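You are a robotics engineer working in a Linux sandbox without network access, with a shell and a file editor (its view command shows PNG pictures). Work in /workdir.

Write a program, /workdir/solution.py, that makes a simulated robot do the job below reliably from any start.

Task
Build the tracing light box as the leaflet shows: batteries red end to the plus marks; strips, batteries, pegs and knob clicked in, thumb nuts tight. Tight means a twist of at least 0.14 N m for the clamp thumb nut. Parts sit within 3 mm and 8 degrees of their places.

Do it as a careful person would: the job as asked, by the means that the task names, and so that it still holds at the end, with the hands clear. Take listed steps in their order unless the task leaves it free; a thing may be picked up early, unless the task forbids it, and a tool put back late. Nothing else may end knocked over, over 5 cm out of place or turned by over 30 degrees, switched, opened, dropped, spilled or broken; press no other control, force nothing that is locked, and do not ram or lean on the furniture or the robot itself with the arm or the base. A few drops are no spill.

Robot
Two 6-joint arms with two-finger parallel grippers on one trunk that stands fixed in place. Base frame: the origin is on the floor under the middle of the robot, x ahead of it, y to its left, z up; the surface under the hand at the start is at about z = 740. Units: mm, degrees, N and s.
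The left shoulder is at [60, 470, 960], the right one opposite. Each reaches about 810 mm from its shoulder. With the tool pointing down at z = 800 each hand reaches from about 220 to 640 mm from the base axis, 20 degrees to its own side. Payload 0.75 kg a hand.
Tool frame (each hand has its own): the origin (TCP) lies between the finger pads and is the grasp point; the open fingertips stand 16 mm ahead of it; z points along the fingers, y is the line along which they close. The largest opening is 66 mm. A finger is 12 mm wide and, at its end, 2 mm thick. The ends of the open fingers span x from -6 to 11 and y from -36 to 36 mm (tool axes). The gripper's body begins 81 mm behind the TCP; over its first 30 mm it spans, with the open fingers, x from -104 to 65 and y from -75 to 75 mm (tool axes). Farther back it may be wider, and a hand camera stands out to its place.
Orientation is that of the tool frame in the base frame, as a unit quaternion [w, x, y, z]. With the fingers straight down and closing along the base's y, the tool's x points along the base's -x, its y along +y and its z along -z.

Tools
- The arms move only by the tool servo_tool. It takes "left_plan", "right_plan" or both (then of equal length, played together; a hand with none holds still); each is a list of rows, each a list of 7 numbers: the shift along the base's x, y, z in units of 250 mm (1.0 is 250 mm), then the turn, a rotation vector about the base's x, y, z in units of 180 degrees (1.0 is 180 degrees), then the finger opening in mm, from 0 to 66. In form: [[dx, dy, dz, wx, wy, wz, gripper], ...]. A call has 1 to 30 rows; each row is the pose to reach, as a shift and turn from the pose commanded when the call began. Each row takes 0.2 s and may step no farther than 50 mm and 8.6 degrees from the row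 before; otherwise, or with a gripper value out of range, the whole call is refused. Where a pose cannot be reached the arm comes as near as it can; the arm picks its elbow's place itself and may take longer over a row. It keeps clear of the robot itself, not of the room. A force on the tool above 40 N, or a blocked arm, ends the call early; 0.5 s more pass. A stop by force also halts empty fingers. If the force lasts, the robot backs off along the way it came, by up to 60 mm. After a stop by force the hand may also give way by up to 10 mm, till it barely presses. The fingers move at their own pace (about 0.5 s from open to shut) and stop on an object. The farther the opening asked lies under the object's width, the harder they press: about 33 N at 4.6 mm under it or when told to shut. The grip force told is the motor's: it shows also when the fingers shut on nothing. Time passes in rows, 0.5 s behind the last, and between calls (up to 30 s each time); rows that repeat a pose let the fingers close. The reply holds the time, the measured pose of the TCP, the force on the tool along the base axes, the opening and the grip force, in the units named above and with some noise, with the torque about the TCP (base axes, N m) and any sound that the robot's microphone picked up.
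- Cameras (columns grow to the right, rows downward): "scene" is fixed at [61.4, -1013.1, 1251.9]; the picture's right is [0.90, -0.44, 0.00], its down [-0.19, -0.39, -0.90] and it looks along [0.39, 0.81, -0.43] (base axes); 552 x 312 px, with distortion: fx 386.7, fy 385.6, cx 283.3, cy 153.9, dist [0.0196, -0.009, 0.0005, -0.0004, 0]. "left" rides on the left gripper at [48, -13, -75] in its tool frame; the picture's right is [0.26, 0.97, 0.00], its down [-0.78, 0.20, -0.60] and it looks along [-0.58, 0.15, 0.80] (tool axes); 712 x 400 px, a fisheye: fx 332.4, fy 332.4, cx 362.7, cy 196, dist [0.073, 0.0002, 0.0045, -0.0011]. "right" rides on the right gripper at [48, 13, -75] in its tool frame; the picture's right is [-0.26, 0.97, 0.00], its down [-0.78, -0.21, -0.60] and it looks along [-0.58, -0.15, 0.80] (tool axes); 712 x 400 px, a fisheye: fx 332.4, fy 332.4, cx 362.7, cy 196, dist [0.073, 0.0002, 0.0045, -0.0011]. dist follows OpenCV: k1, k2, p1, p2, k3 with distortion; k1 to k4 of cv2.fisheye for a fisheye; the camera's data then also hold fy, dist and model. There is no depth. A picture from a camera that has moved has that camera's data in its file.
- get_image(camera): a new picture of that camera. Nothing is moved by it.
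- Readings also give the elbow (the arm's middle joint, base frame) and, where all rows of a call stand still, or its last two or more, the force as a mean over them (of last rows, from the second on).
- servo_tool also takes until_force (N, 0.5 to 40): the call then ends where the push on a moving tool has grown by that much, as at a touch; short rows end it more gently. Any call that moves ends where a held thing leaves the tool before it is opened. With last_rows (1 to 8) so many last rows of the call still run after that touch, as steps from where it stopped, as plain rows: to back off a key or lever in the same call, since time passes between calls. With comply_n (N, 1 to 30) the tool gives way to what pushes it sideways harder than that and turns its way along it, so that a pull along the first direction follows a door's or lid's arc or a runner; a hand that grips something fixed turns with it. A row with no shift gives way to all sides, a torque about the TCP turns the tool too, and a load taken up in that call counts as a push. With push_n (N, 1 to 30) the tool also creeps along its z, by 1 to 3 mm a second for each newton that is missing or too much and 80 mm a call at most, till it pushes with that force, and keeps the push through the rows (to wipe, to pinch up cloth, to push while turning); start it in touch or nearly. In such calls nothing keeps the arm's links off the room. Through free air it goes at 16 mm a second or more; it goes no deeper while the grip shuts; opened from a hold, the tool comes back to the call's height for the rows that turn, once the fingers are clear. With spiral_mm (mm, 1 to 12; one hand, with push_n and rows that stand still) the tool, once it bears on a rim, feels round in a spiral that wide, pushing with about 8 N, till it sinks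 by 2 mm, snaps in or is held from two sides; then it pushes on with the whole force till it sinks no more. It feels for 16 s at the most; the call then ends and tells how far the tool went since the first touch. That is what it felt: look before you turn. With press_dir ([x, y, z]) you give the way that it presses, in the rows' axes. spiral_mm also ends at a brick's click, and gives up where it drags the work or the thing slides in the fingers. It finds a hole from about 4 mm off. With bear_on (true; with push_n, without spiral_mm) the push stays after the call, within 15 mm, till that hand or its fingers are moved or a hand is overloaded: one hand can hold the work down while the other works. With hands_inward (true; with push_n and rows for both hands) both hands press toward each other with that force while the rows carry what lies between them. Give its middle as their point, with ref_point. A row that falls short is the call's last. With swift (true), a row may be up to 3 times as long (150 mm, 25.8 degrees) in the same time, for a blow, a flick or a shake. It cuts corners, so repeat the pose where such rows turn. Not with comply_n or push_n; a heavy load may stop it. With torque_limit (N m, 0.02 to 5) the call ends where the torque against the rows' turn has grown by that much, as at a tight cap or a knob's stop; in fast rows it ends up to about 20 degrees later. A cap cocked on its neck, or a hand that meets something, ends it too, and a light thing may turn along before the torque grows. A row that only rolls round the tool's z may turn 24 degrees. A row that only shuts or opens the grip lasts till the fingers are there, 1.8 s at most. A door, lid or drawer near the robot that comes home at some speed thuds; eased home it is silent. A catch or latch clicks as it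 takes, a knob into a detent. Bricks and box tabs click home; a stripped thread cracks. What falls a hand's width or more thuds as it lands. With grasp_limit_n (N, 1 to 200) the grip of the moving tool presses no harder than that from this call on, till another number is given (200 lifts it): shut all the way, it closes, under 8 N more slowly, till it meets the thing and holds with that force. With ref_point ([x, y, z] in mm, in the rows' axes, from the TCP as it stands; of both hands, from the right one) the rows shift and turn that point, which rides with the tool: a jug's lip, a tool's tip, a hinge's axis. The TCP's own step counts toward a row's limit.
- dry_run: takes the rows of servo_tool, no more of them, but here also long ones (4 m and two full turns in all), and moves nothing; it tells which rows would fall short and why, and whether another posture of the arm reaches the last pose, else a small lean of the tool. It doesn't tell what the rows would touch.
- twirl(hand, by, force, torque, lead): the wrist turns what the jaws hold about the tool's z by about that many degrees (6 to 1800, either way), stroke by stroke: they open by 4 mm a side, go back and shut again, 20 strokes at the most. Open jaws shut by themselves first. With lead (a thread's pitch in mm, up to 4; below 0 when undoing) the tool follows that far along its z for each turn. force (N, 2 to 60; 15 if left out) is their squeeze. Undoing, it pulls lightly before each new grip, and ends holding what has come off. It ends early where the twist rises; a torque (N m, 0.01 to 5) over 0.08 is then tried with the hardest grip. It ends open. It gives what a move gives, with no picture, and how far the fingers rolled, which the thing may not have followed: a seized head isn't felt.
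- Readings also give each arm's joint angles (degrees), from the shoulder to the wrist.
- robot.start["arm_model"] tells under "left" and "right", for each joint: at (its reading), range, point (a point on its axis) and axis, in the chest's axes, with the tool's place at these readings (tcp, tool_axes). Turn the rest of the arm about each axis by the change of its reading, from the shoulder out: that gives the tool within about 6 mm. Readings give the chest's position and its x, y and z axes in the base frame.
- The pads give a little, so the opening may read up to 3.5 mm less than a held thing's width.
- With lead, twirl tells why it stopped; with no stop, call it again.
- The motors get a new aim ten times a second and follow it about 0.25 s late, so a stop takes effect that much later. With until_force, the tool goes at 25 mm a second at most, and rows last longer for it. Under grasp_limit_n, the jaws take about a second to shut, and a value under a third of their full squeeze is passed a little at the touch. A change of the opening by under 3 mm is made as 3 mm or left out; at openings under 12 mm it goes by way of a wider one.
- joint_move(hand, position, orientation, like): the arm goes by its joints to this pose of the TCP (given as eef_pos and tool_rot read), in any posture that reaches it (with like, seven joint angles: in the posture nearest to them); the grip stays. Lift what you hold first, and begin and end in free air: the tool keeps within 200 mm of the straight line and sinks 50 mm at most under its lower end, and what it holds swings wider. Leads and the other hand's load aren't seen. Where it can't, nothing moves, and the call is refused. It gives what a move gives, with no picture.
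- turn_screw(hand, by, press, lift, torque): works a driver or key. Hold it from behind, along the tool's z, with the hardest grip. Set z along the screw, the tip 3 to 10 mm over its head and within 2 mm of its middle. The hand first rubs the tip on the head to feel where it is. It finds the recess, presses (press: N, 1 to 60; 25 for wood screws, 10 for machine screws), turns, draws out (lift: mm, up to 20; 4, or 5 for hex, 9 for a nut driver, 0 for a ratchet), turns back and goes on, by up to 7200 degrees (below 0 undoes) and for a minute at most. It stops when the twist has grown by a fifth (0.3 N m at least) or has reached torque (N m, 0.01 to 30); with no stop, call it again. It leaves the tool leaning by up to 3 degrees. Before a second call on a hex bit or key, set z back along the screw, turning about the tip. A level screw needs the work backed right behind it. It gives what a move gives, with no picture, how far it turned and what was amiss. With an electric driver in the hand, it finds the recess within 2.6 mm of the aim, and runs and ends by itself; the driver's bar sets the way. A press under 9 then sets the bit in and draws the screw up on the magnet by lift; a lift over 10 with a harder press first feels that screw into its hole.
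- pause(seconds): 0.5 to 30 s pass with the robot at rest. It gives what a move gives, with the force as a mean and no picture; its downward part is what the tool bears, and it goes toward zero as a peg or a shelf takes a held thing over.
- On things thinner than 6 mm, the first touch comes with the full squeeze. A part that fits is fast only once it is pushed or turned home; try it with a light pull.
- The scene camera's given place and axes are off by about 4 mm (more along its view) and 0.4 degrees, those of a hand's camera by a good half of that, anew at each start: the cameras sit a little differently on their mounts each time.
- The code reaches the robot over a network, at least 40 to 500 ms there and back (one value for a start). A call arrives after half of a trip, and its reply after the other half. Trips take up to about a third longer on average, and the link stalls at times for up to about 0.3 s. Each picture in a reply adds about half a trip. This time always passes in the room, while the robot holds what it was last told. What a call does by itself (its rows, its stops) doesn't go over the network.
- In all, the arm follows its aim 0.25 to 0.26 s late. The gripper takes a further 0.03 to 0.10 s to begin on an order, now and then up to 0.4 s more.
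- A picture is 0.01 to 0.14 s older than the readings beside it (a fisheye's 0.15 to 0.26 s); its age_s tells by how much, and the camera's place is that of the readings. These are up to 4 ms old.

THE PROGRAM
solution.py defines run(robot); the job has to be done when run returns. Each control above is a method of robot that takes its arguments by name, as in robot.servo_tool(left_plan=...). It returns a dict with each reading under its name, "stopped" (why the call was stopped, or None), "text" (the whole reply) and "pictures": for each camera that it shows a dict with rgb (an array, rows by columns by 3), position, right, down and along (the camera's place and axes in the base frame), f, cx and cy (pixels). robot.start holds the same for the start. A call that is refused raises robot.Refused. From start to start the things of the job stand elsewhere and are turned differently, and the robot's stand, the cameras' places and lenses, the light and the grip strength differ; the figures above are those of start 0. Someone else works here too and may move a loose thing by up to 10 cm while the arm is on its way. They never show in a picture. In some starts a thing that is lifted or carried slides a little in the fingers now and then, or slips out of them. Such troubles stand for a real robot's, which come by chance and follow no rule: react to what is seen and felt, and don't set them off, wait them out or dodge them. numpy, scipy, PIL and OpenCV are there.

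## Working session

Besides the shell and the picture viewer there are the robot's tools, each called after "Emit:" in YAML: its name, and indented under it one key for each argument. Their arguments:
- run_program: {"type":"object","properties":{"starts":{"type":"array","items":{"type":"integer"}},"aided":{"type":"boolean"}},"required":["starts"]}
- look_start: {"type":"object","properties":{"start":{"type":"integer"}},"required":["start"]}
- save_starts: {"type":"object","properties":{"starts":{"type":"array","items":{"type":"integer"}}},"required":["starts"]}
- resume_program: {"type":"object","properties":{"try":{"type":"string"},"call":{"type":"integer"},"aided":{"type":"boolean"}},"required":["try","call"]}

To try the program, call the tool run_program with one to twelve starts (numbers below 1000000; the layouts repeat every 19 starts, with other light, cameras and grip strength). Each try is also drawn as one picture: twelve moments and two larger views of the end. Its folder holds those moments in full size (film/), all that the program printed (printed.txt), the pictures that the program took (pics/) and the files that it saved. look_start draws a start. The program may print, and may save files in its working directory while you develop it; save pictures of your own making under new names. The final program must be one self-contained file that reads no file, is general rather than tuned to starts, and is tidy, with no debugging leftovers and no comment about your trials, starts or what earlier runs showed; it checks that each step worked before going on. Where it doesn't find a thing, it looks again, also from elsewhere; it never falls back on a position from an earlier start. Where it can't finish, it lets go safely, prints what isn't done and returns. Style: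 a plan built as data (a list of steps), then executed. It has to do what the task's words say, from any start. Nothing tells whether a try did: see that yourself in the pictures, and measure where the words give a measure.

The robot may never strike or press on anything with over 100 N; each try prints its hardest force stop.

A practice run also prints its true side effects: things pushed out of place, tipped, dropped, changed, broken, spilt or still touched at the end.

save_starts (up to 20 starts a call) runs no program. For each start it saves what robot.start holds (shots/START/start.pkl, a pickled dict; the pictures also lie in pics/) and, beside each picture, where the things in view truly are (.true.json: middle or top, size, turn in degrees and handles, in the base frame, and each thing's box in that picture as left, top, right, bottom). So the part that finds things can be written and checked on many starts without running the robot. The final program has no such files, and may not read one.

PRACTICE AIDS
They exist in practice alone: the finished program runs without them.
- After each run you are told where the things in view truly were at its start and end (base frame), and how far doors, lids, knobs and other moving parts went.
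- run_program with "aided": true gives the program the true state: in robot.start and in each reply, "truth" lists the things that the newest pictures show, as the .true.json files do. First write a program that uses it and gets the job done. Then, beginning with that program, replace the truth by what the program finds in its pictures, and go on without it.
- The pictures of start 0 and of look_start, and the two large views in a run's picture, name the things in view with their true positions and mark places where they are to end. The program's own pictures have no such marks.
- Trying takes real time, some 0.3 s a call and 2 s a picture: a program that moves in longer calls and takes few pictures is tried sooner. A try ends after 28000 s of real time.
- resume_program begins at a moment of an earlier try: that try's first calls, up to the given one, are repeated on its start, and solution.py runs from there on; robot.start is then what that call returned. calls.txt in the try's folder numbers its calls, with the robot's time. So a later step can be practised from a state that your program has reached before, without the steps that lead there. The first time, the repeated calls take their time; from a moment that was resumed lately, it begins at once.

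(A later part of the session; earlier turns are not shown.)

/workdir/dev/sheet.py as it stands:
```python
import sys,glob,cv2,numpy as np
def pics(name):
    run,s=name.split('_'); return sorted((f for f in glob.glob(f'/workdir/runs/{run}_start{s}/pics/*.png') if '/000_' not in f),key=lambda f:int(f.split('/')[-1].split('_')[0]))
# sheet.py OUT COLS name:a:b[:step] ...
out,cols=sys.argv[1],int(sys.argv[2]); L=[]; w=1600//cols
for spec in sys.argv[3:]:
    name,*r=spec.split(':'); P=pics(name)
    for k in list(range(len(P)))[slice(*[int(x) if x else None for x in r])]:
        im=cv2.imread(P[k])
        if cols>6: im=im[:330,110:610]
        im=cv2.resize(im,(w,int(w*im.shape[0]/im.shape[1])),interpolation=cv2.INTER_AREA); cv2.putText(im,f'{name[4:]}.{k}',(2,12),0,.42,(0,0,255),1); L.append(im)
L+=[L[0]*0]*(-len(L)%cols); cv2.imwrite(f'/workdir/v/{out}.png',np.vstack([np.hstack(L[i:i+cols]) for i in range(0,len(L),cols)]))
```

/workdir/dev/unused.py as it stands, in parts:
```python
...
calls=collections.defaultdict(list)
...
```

View /workdir/v/a.png

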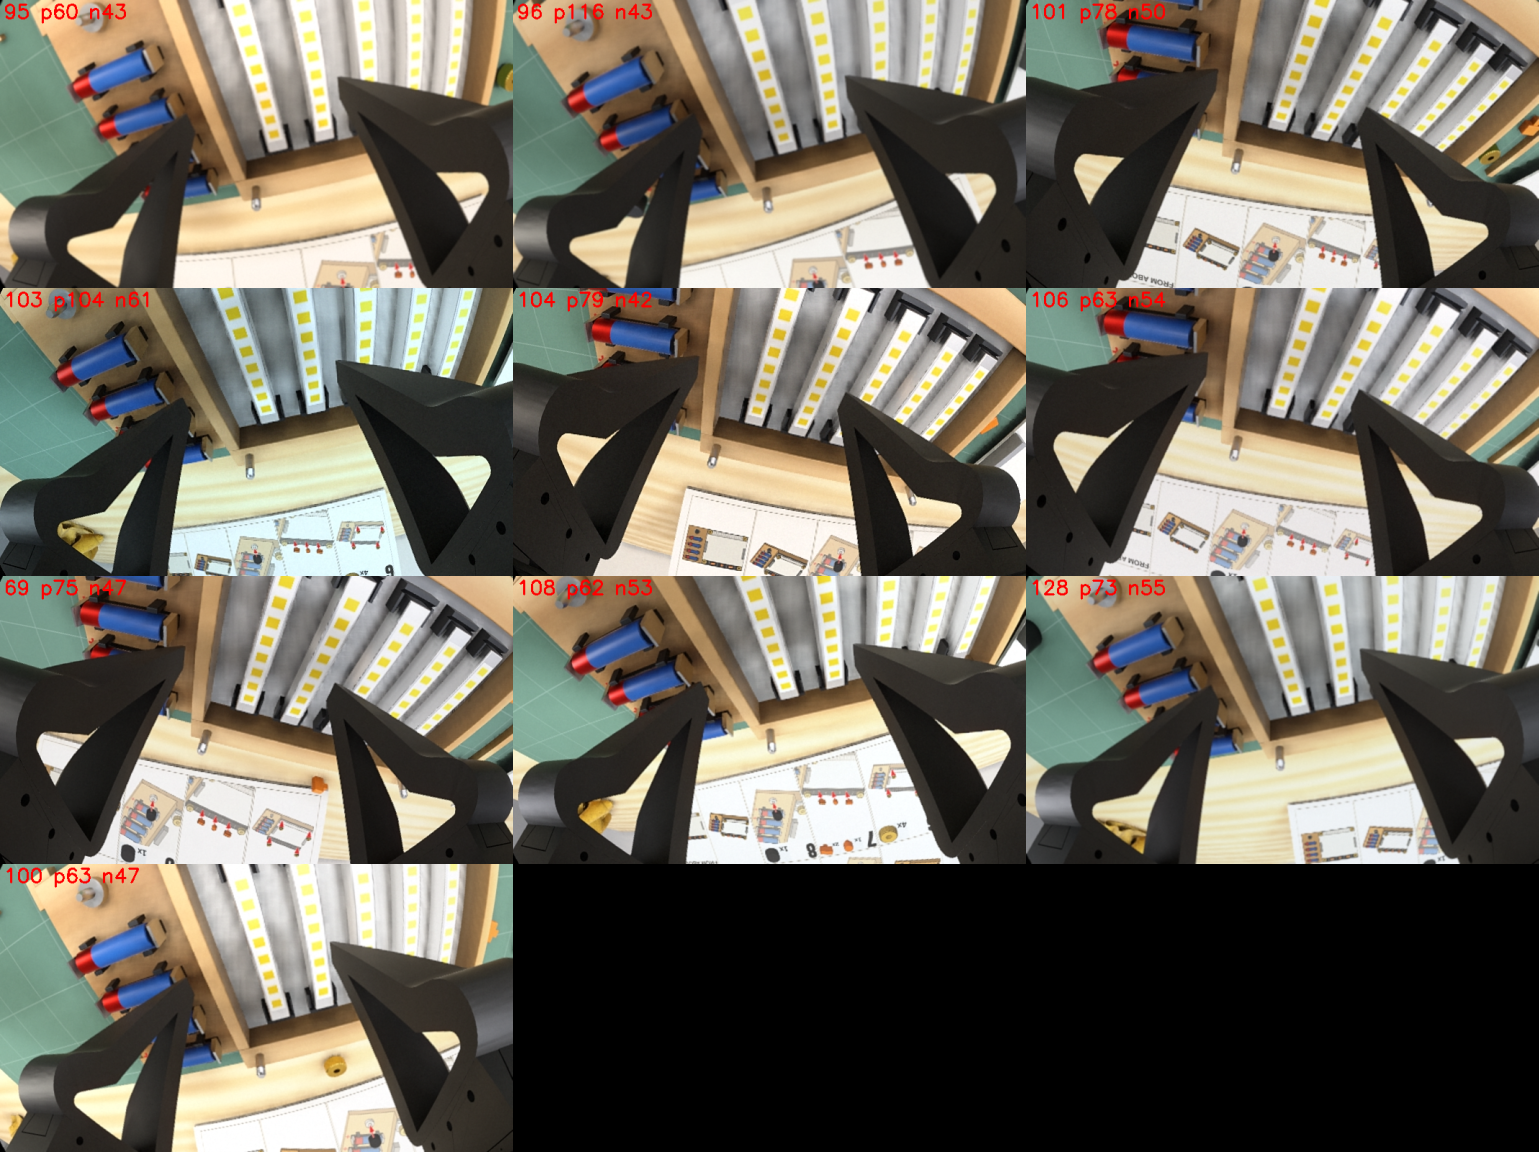

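View /workdir/v/b.png

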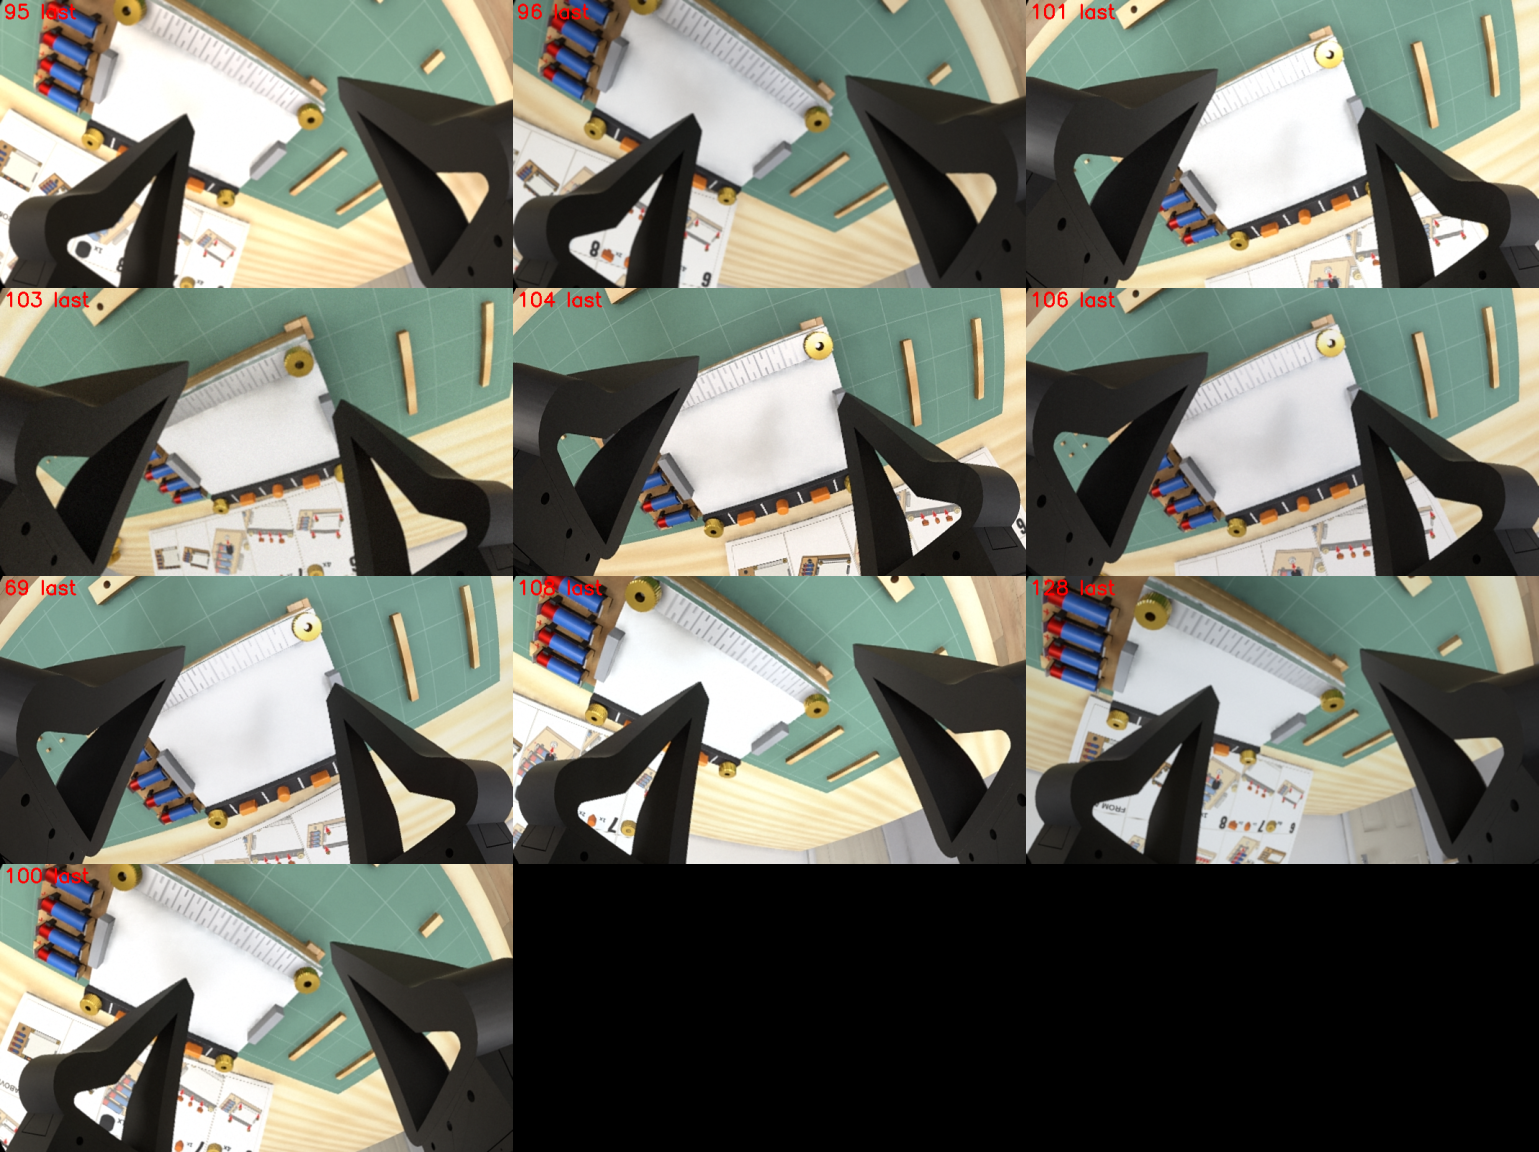

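```bash
cd /workdir && cp bak/solution_045.py solution.py && rm -rf bak/src_045 && cp -r src bak/src_045 && python dev/unused.py; tail -42 solution.py; python - <<'E'
for s,cs in ((96,(230,261)),(69,(689,715)),(108,(356,)),(100,(146,))):
    L=[l.split() for l in open(f'runs/043_start{s}/calls.txt') if l[0].isdigit()]
    im=[int(l[0]) for l in L if l[3]=='get_image']
    for c in cs: print(s,c,'pictures before:',sum(i<c for i in im))
E
```

```text
2682 lines; longest [133, 133, 133, 133, 133, 134, 134, 134] over 140: 0 over 130: 17
    Step("click on the knob", Builder.click_in, "knob", pose((SHAFT_X, HOLDERS_Y, 24))),
    Step("push the board back", Builder.push_board_back),
    Step("take the hands away", Builder.clear_hands),
]
TRIES = 7


def carry_out(builder, step, trouble=None):
    """Does one step, beginning anew after a trouble; gives the last trouble if it could not be done."""
    builder.begun, builder.watchful = None, builder.home is not None
    for arm in builder.arms.values():
        arm.shunned = {}
    for _ in range(TRIES):
        builder.last_move = None
        try:
            if trouble:
                builder.recover(builder.begun)
            if step.part is None:
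                step.action(builder)
                return None
            thing = builder.choose(step.part, step.place)
            step.action(builder, thing, step.place)
            thing.pose, thing.built_in = step.place, True
            builder.renew_landmark()
            return None
        except (Trouble, ValueError, builder.robot.Refused) as error:
            trouble = error
            if step.part and builder.last_move:
                shun(builder.last_move.arm, step.part, builder.last_move.grip)
    return trouble


def run(robot):
    builder = Builder(robot)
    for k, step in enumerate(PLAN):
        trouble = carry_out(builder, step)
        if trouble:
            for last in PLAN[-2:]:
                carry_out(builder, last, trouble)
            print(f"Stopped, as {trouble}. Not done: " + "; ".join(left.title for left in PLAN[k:-2] or [step]))
            return
    print("The light box is built.")
96 230 pictures before: 60
96 261 pictures before: 64
69 689 pictures before: 145
69 715 pictures before: 149
108 356 pictures before: 72
100 146 pictures before: 39
```

```bash
cd /workdir && ./py dev/sheet.py s 4 043_96:55:67 043_69:141:153 043_108:69:73 043_100:37:41
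```

```text
(no output)
```

View /workdir/v/s.png

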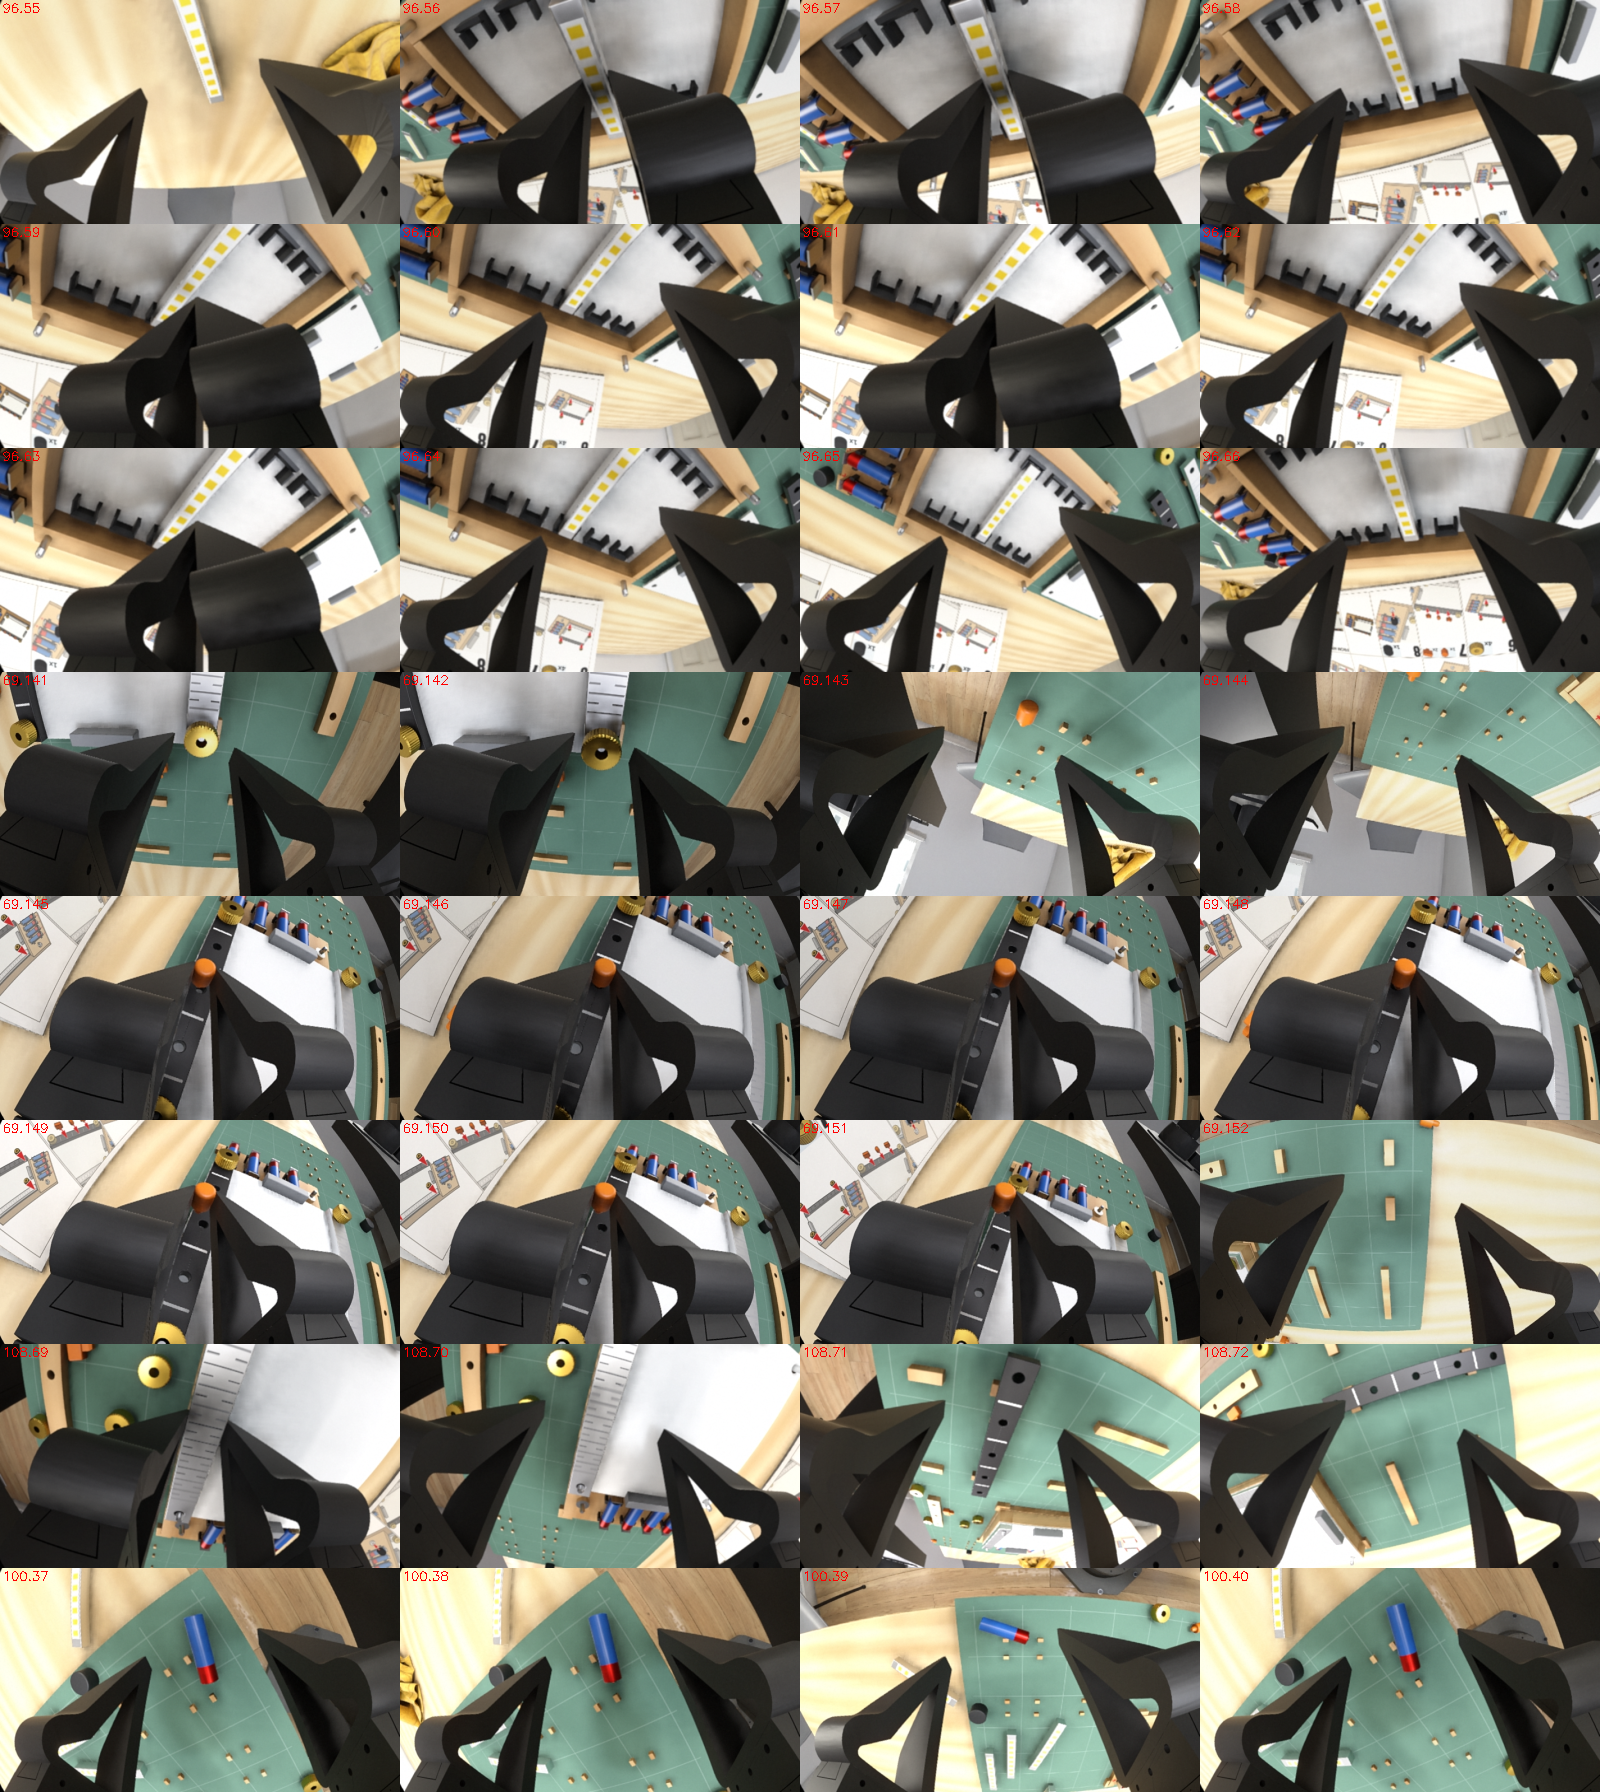

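Emit:
run_program:
  starts: [122,97,147]

```text
start 122: the program ran to its end; ended at 2604 s after 983 calls; force stops 0; side effects: none; picture: runs/045_start122/film.png
truly, at the start (base frame, mm): diffuser panel middle [565.0, 265.0, 765.0], turned -90.0 degrees; peg bar middle [435.0, 265.0, 761.0], turned -90.0 degrees; scale bar middle [375.0, 265.0, 761.0], turned -90.0 degrees; battery middle [411.0, -227.0, 756.0], turned -91.0 degrees; battery middle [364.0, -332.0, 756.0], turned 151.0 degrees; battery middle [377.0, -96.0, 756.0], turned 79.0 degrees; battery middle [642.0, -421.0, 747.0], turned -125.0 degrees; led strip middle [679.0, -219.0, 746.0], turned 5.0 degrees; led strip middle [583.0, -270.0, 755.0], turned 11.0 degrees; led strip middle [506.0, -316.0, 755.0], turned -13.0 degrees; led strip middle [573.0, -441.0, 746.0], turned -21.0 degrees; led strip middle [650.0, -327.0, 755.0], turned 33.0 degrees; clamp thumb nut middle [447.0, 113.0, 755.0], turned 147.0 degrees; clamp thumb nut middle [397.0, 101.0, 755.0], turned 136.0 degrees; clamp thumb nut middle [404.0, 32.0, 755.0], turned -95.0 degrees; clamp thumb nut middle [340.0, -15.0, 755.0], turned 107.0 degrees
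truly, at the end (base frame, mm): diffuser panel middle [569.0, 51.0, 787.0], turned -87.0 degrees; peg bar middle [637.0, 55.0, 786.0], turned -87.0 degrees; scale bar middle [500.0, 48.0, 786.0], turned 93.0 degrees; battery middle [609.0, -82.0, 770.0], turned -88.0 degrees; battery middle [550.0, -85.0, 770.0], turned -87.0 degrees; battery middle [639.0, -80.0, 770.0], turned -87.0 degrees; battery middle [579.0, -84.0, 770.0], turned -87.0 degrees; clamp thumb nut middle [633.0, 133.0, 796.0], turned -139.0 degrees; clamp thumb nut middle [495.0, 125.0, 796.0], turned -172.0 degrees; clamp thumb nut middle [641.0, -23.0, 796.0], turned -28.0 degrees; clamp thumb nut middle [504.0, -30.0, 796.0], turned -165.0 degrees; flat peg middle [639.0, 15.0, 792.0], turned 93.0 degrees; round peg middle [637.0, 55.0, 793.0], turned 108.0 degrees; flat peg middle [635.0, 95.0, 793.0], turned 93.0 degrees; dimmer knob middle [517.0, -87.0, 773.0], turned 142.0 degrees
The light box is built.

start 97: the program ran to its end; ended at 2086 s after 868 calls; force stops 0; side effects: none; picture: runs/045_start97/film.png
truly, at the start (base frame, mm): diffuser panel middle [565.0, 297.0, 761.0], turned 0.0 degrees; peg bar middle [435.0, 215.0, 761.0], turned -90.0 degrees; scale bar middle [375.0, 215.0, 761.0], turned -90.0 degrees; battery middle [389.0, -177.0, 756.0], turned -8.0 degrees; battery middle [543.0, -206.0, 756.0], turned 176.0 degrees; battery middle [447.0, -439.0, 752.0], turned -57.0 degrees; battery middle [436.0, -269.0, 756.0], turned 30.0 degrees; led strip middle [535.0, -436.0, 746.0], turned 88.0 degrees; led strip middle [575.0, -326.0, 755.0], turned 37.0 degrees; led strip middle [642.0, -341.0, 755.0], turned -169.0 degrees; led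 strip middle [500.0, -327.0, 755.0], turned 3.0 degrees; led strip middle [660.0, -436.0, 746.0], turned 16.0 degrees; clamp thumb nut middle [349.0, 33.0, 755.0], turned -73.0 degrees; clamp thumb nut middle [436.0, 88.0, 755.0], turned -149.0 degrees; clamp thumb nut middle [427.0, -40.0, 755.0], turned -90.0 degrees; clamp thumb nut middle [427.0, -95.0, 755.0], turned -90.0 degrees
truly, at the end (base frame, mm): diffuser panel middle [561.0, -25.0, 787.0], turned -94.0 degrees; peg bar middle [629.0, -29.0, 786.0], turned -94.0 degrees; scale bar middle [491.0, -20.0, 786.0], turned -94.0 degrees; battery middle [585.0, -162.0, 770.0], turned -94.0 degrees; battery middle [615.0, -164.0, 770.0], turned -94.0 degrees; battery middle [555.0, -160.0, 770.0], turned -95.0 degrees; battery middle [526.0, -158.0, 770.0], turned -94.0 degrees; clamp thumb nut middle [497.0, 57.0, 796.0], turned 163.0 degrees; clamp thumb nut middle [634.0, 48.0, 796.0], turned -90.0 degrees; clamp thumb nut middle [624.0, -108.0, 796.0], turned -27.0 degrees; clamp thumb nut middle [486.0, -98.0, 796.0], turned -16.0 degrees; flat peg middle [626.0, -69.0, 793.0], turned 86.0 degrees; dimmer knob middle [493.0, -156.0, 773.0], turned -109.0 degrees
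The light box is built.

start 147: the program ran to its end; ended at 2018 s after 814 calls; force stops 0; side effects: none; picture: runs/045_start147/film.png
truly, at the start (base frame, mm): diffuser panel middle [565.0, 265.0, 765.0], turned -90.0 degrees; peg bar middle [435.0, 265.0, 761.0], turned -90.0 degrees; scale bar middle [375.0, 265.0, 761.0], turned -90.0 degrees; battery middle [497.0, -465.0, 747.0], turned -124.0 degrees; battery middle [420.0, -292.0, 756.0], turned 180.0 degrees; battery middle [355.0, -141.0, 756.0], turned -165.0 degrees; battery middle [708.0, -387.0, 747.0], turned -95.0 degrees; led strip middle [739.0, -244.0, 746.0], turned 7.0 degrees; led strip middle [552.0, -185.0, 755.0], turned 134.0 degrees; led strip middle [591.0, -424.0, 746.0], turned 108.0 degrees; led strip middle [597.0, -262.0, 755.0], turned -107.0 degrees; led strip middle [430.0, -211.0, 755.0], turned 158.0 degrees; clamp thumb nut middle [451.0, 148.0, 755.0], turned -93.0 degrees; clamp thumb nut middle [446.0, 52.0, 755.0], turned -173.0 degrees; clamp thumb nut middle [437.0, 12.0, 755.0], turned -116.0 degrees; clamp thumb nut middle [427.0, -45.0, 755.0], turned -90.0 degrees
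truly, at the end (base frame, mm): diffuser panel middle [561.0, 26.0, 787.0], turned -93.0 degrees; peg bar middle [629.0, 23.0, 786.0], turned -93.0 degrees; scale bar middle [492.0, 29.0, 786.0], turned -93.0 degrees; battery middle [559.0, -109.0, 770.0], turned -93.0 degrees; clamp thumb nut middle [496.0, 107.0, 796.0], turned -24.0 degrees; clamp thumb nut middle [489.0, -49.0, 796.0], turned -4.0 degrees; flat peg middle [628.0, -17.0, 793.0], turned 87.0 degrees; dimmer knob middle [496.0, -107.0, 773.0], turned -9.0 degrees
The light box is built.
```

```bash
cd /workdir && cmp solution.py bak/solution_045.py && echo same
```

```text
same
```

Emit:
run_program:
  starts: [99]

```text
start 99: the program ran to its end; ended at 2388 s after 935 calls; force stops 0; side effects: none; picture: runs/046_start99/film.png
truly, at the start (base frame, mm): diffuser panel middle [565.0, 265.0, 765.0], turned -90.0 degrees; peg bar middle [435.0, 265.0, 761.0], turned -90.0 degrees; scale bar middle [375.0, 265.0, 761.0], turned -90.0 degrees; battery middle [621.0, -393.0, 751.0], turned -90.0 degrees; battery middle [696.0, -310.0, 747.0], turned 95.0 degrees; battery middle [565.0, -304.0, 756.0], turned -42.0 degrees; battery middle [353.0, -349.0, 756.0], turned -142.0 degrees; led strip middle [532.0, -182.0, 755.0], turned 101.0 degrees; led strip middle [410.0, -307.0, 755.0], turned -90.0 degrees; led strip middle [514.0, -441.0, 746.0], turned 107.0 degrees; led strip middle [489.0, -296.0, 755.0], turned -172.0 degrees; led strip middle [583.0, -240.0, 755.0], turned -96.0 degrees; clamp thumb nut middle [427.0, 120.0, 755.0], turned -90.0 degrees; clamp thumb nut middle [448.0, 61.0, 755.0], turned -66.0 degrees; clamp thumb nut middle [427.0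, 10.0, 755.0], turned -90.0 degrees; clamp thumb nut middle [338.0, -256.0, 755.0], turned 103.0 degrees
truly, at the end (base frame, mm): diffuser panel middle [547.0, 27.0, 787.0], turned -93.0 degrees; peg bar middle [616.0, 23.0, 786.0], turned -93.0 degrees; scale bar middle [478.0, 30.0, 786.0], turned -93.0 degrees; battery middle [514.0, -106.0, 770.0], turned -94.0 degrees; battery middle [544.0, -108.0, 770.0], turned -93.0 degrees; battery middle [604.0, -111.0, 770.0], turned -94.0 degrees; battery middle [574.0, -110.0, 770.0], turned -94.0 degrees; clamp thumb nut middle [483.0, 109.0, 796.0], turned -6.0 degrees; clamp thumb nut middle [620.0, 101.0, 796.0], turned 9.0 degrees; clamp thumb nut middle [612.0, -55.0, 796.0], turned -74.0 degrees; clamp thumb nut middle [474.0, -47.0, 796.0], turned -167.0 degrees; flat peg middle [618.0, 63.0, 792.0], turned -95.0 degrees; round peg middle [616.0, 23.0, 793.0], turned -52.0 degrees; flat peg middle [613.0, -17.0, 792.0], turned 88.0 degrees; dimmer knob middle [481.0, -105.0, 773.0], turned -54.0 degrees
The light box is built.
```

```bash
cd /workdir && cmp solution.py bak/solution_045.py && echo same
```

```text
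same
```

```bash
cd /workdir && timeout 60 ./py - <<'E'
import glob,cv2,numpy as np
def leds(f):
    im=cv2.GaussianBlur(cv2.imread(f).astype(np.float32),(0,0),.8); b,g,r=np.moveaxis(im,-1,0)
    y=(np.minimum(r,g)-b)/(g+10); m=(y-cv2.morphologyEx(y,cv2.MORPH_OPEN,np.ones((21,21)))>.09)&(g>150)&(abs(r-g)<.14*g)
    st=cv2.connectedComponentsWithStats(m.astype(np.uint8))[2]
    return int(((st[:,4]>25)&(st[:,4]<500)).sum())
rows=[]
for d in ('045_start122','045_start97','045_start147','046_start99'):
    P=sorted((f for f in glob.glob(f'runs/{d}/pics/*.png') if '/000_' not in f),key=lambda f:int(f.split('/')[-1].split('_')[0]))
    n=np.array([leds(f) for f in P[:int(len(P)*.7)]]); k=np.flatnonzero(n>=max(.62*n[25:].max(),1))[-1]
    row=[]
    for j in (k,-9,-7,-1):
        im=cv2.imread(P[j]); cv2.putText(im,f'{d[9:]} p{j}',(5,25),0,.9,(0,0,255),2); row.append(cv2.resize(im,(480,270),interpolation=cv2.INTER_AREA))
    rows.append(np.hstack(row))
    print(d,[l.split()[1] for l in open(f'runs/{d}/calls.txt') if 'joint_move' in l])
cv2.imwrite('v/last.png',np.vstack(rows))
E
```

```text
045_start122 ['1.0', '2.0', '1409.0', '1655.6', '1670.7', '1880.5', '1901.7', '2097.6', '2113.7', '2157.1', '2171.4']
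045_start97 ['0.8', '1.6', '984.9', '1000.1', '1209.4', '1222.9', '1404.0', '1417.6', '1604.4', '1623.5']
045_start147 ['0.8', '1.8', '965.7', '978.0', '1169.2', '1187.7', '1358.7', '1380.3', '1567.1', '1579.8']
046_start99 ['0.9', '1.9', '377.6', '1284.3', '1304.8', '1496.7', '1509.5', '1699.3', '1714.2', '1905.5', '1919.0']
```

View /workdir/v/last.png

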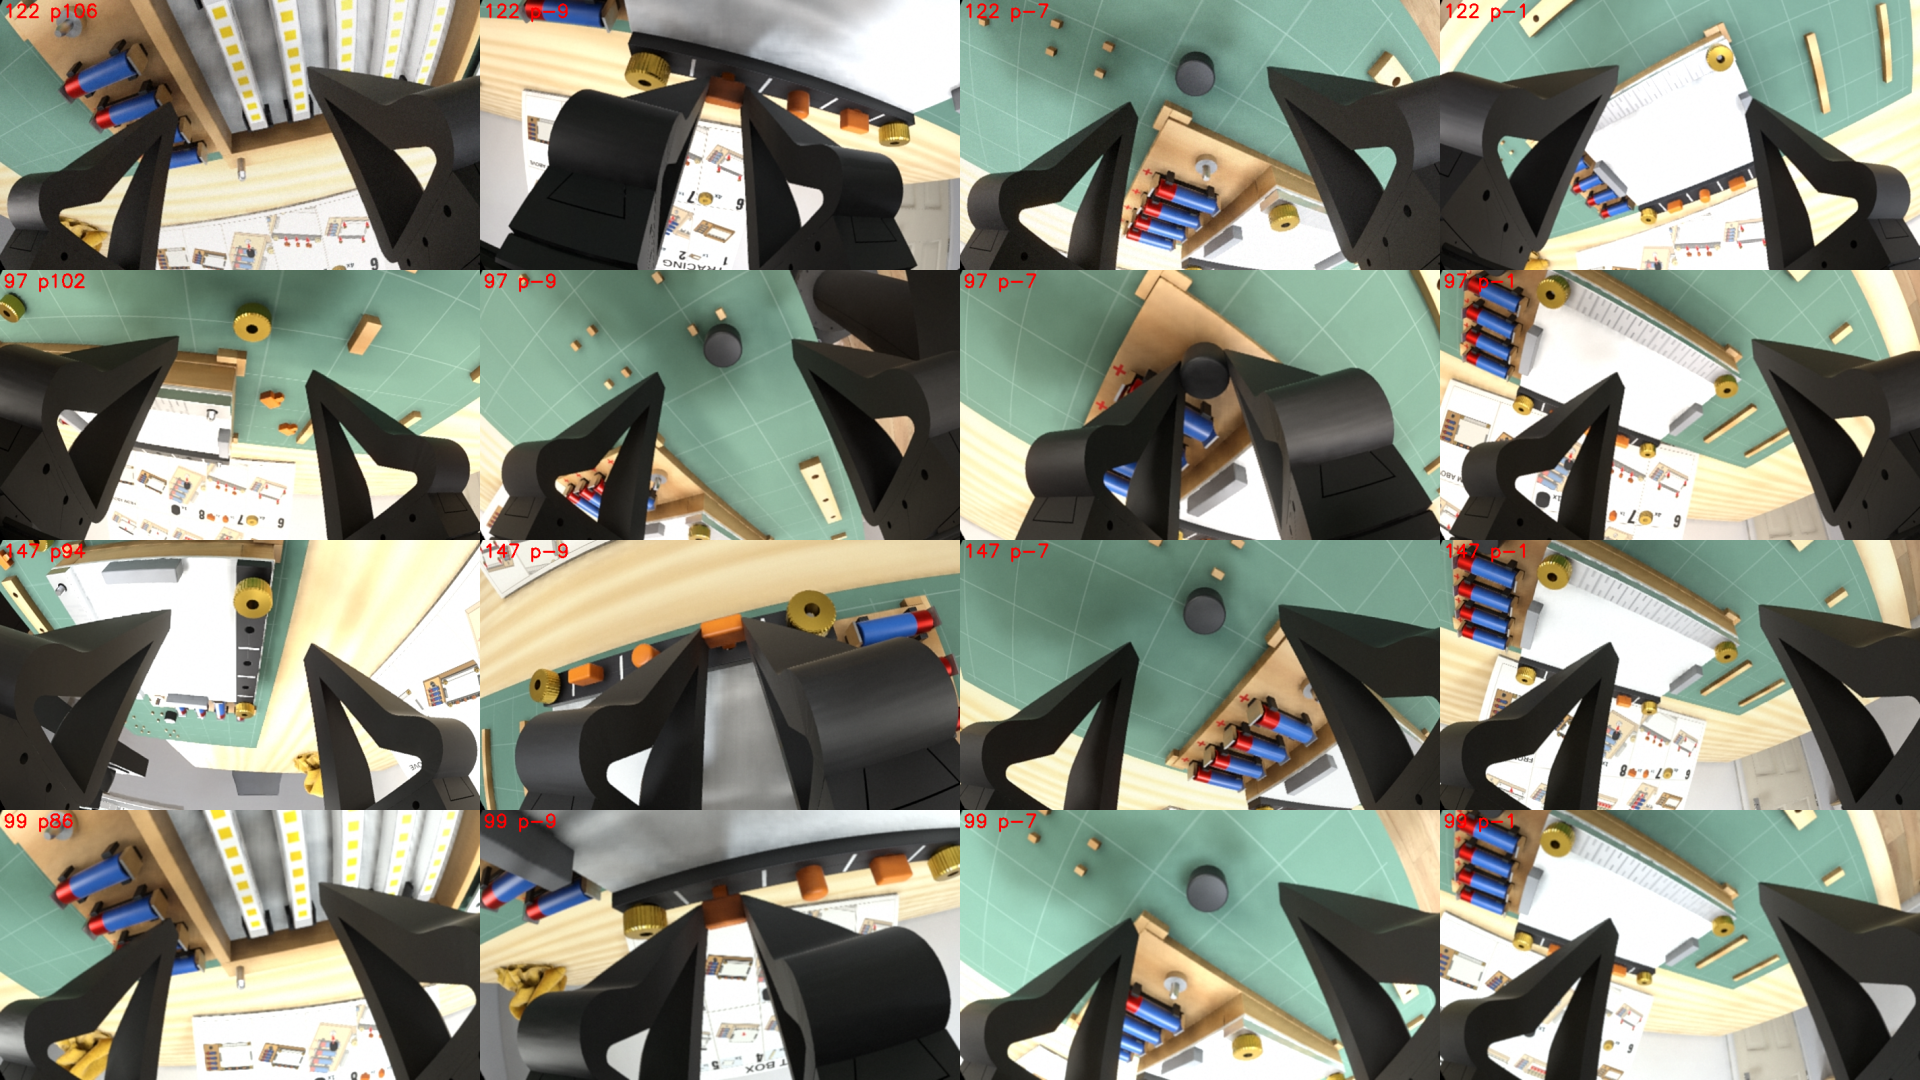

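```bash
cd /workdir && timeout 40 ./py dev/sheet.py s 6 045_97:62:86:2 045_147:50:74:2 045_97:-16:-10
```

```text
(no output)
```

View /workdir/v/s.png

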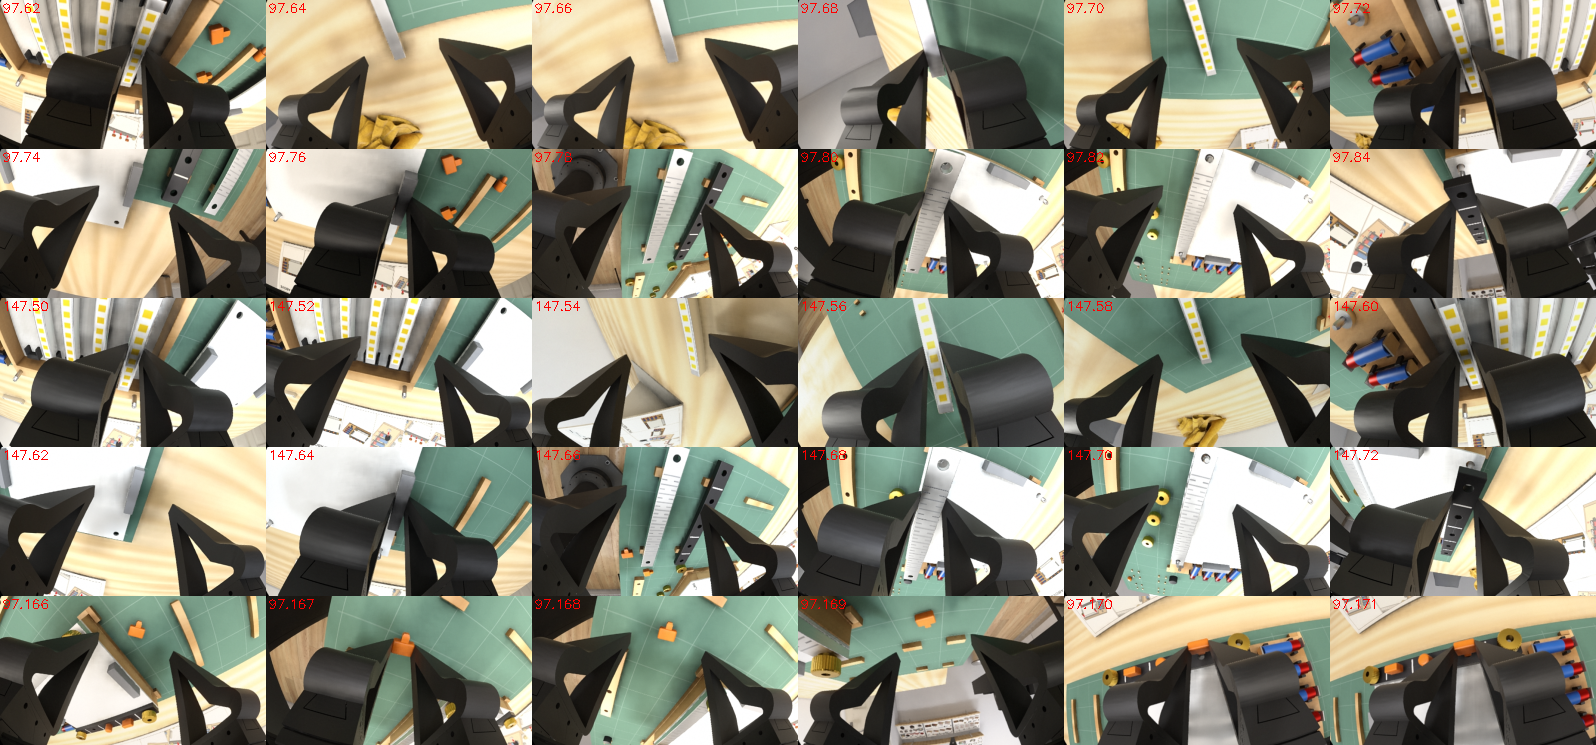

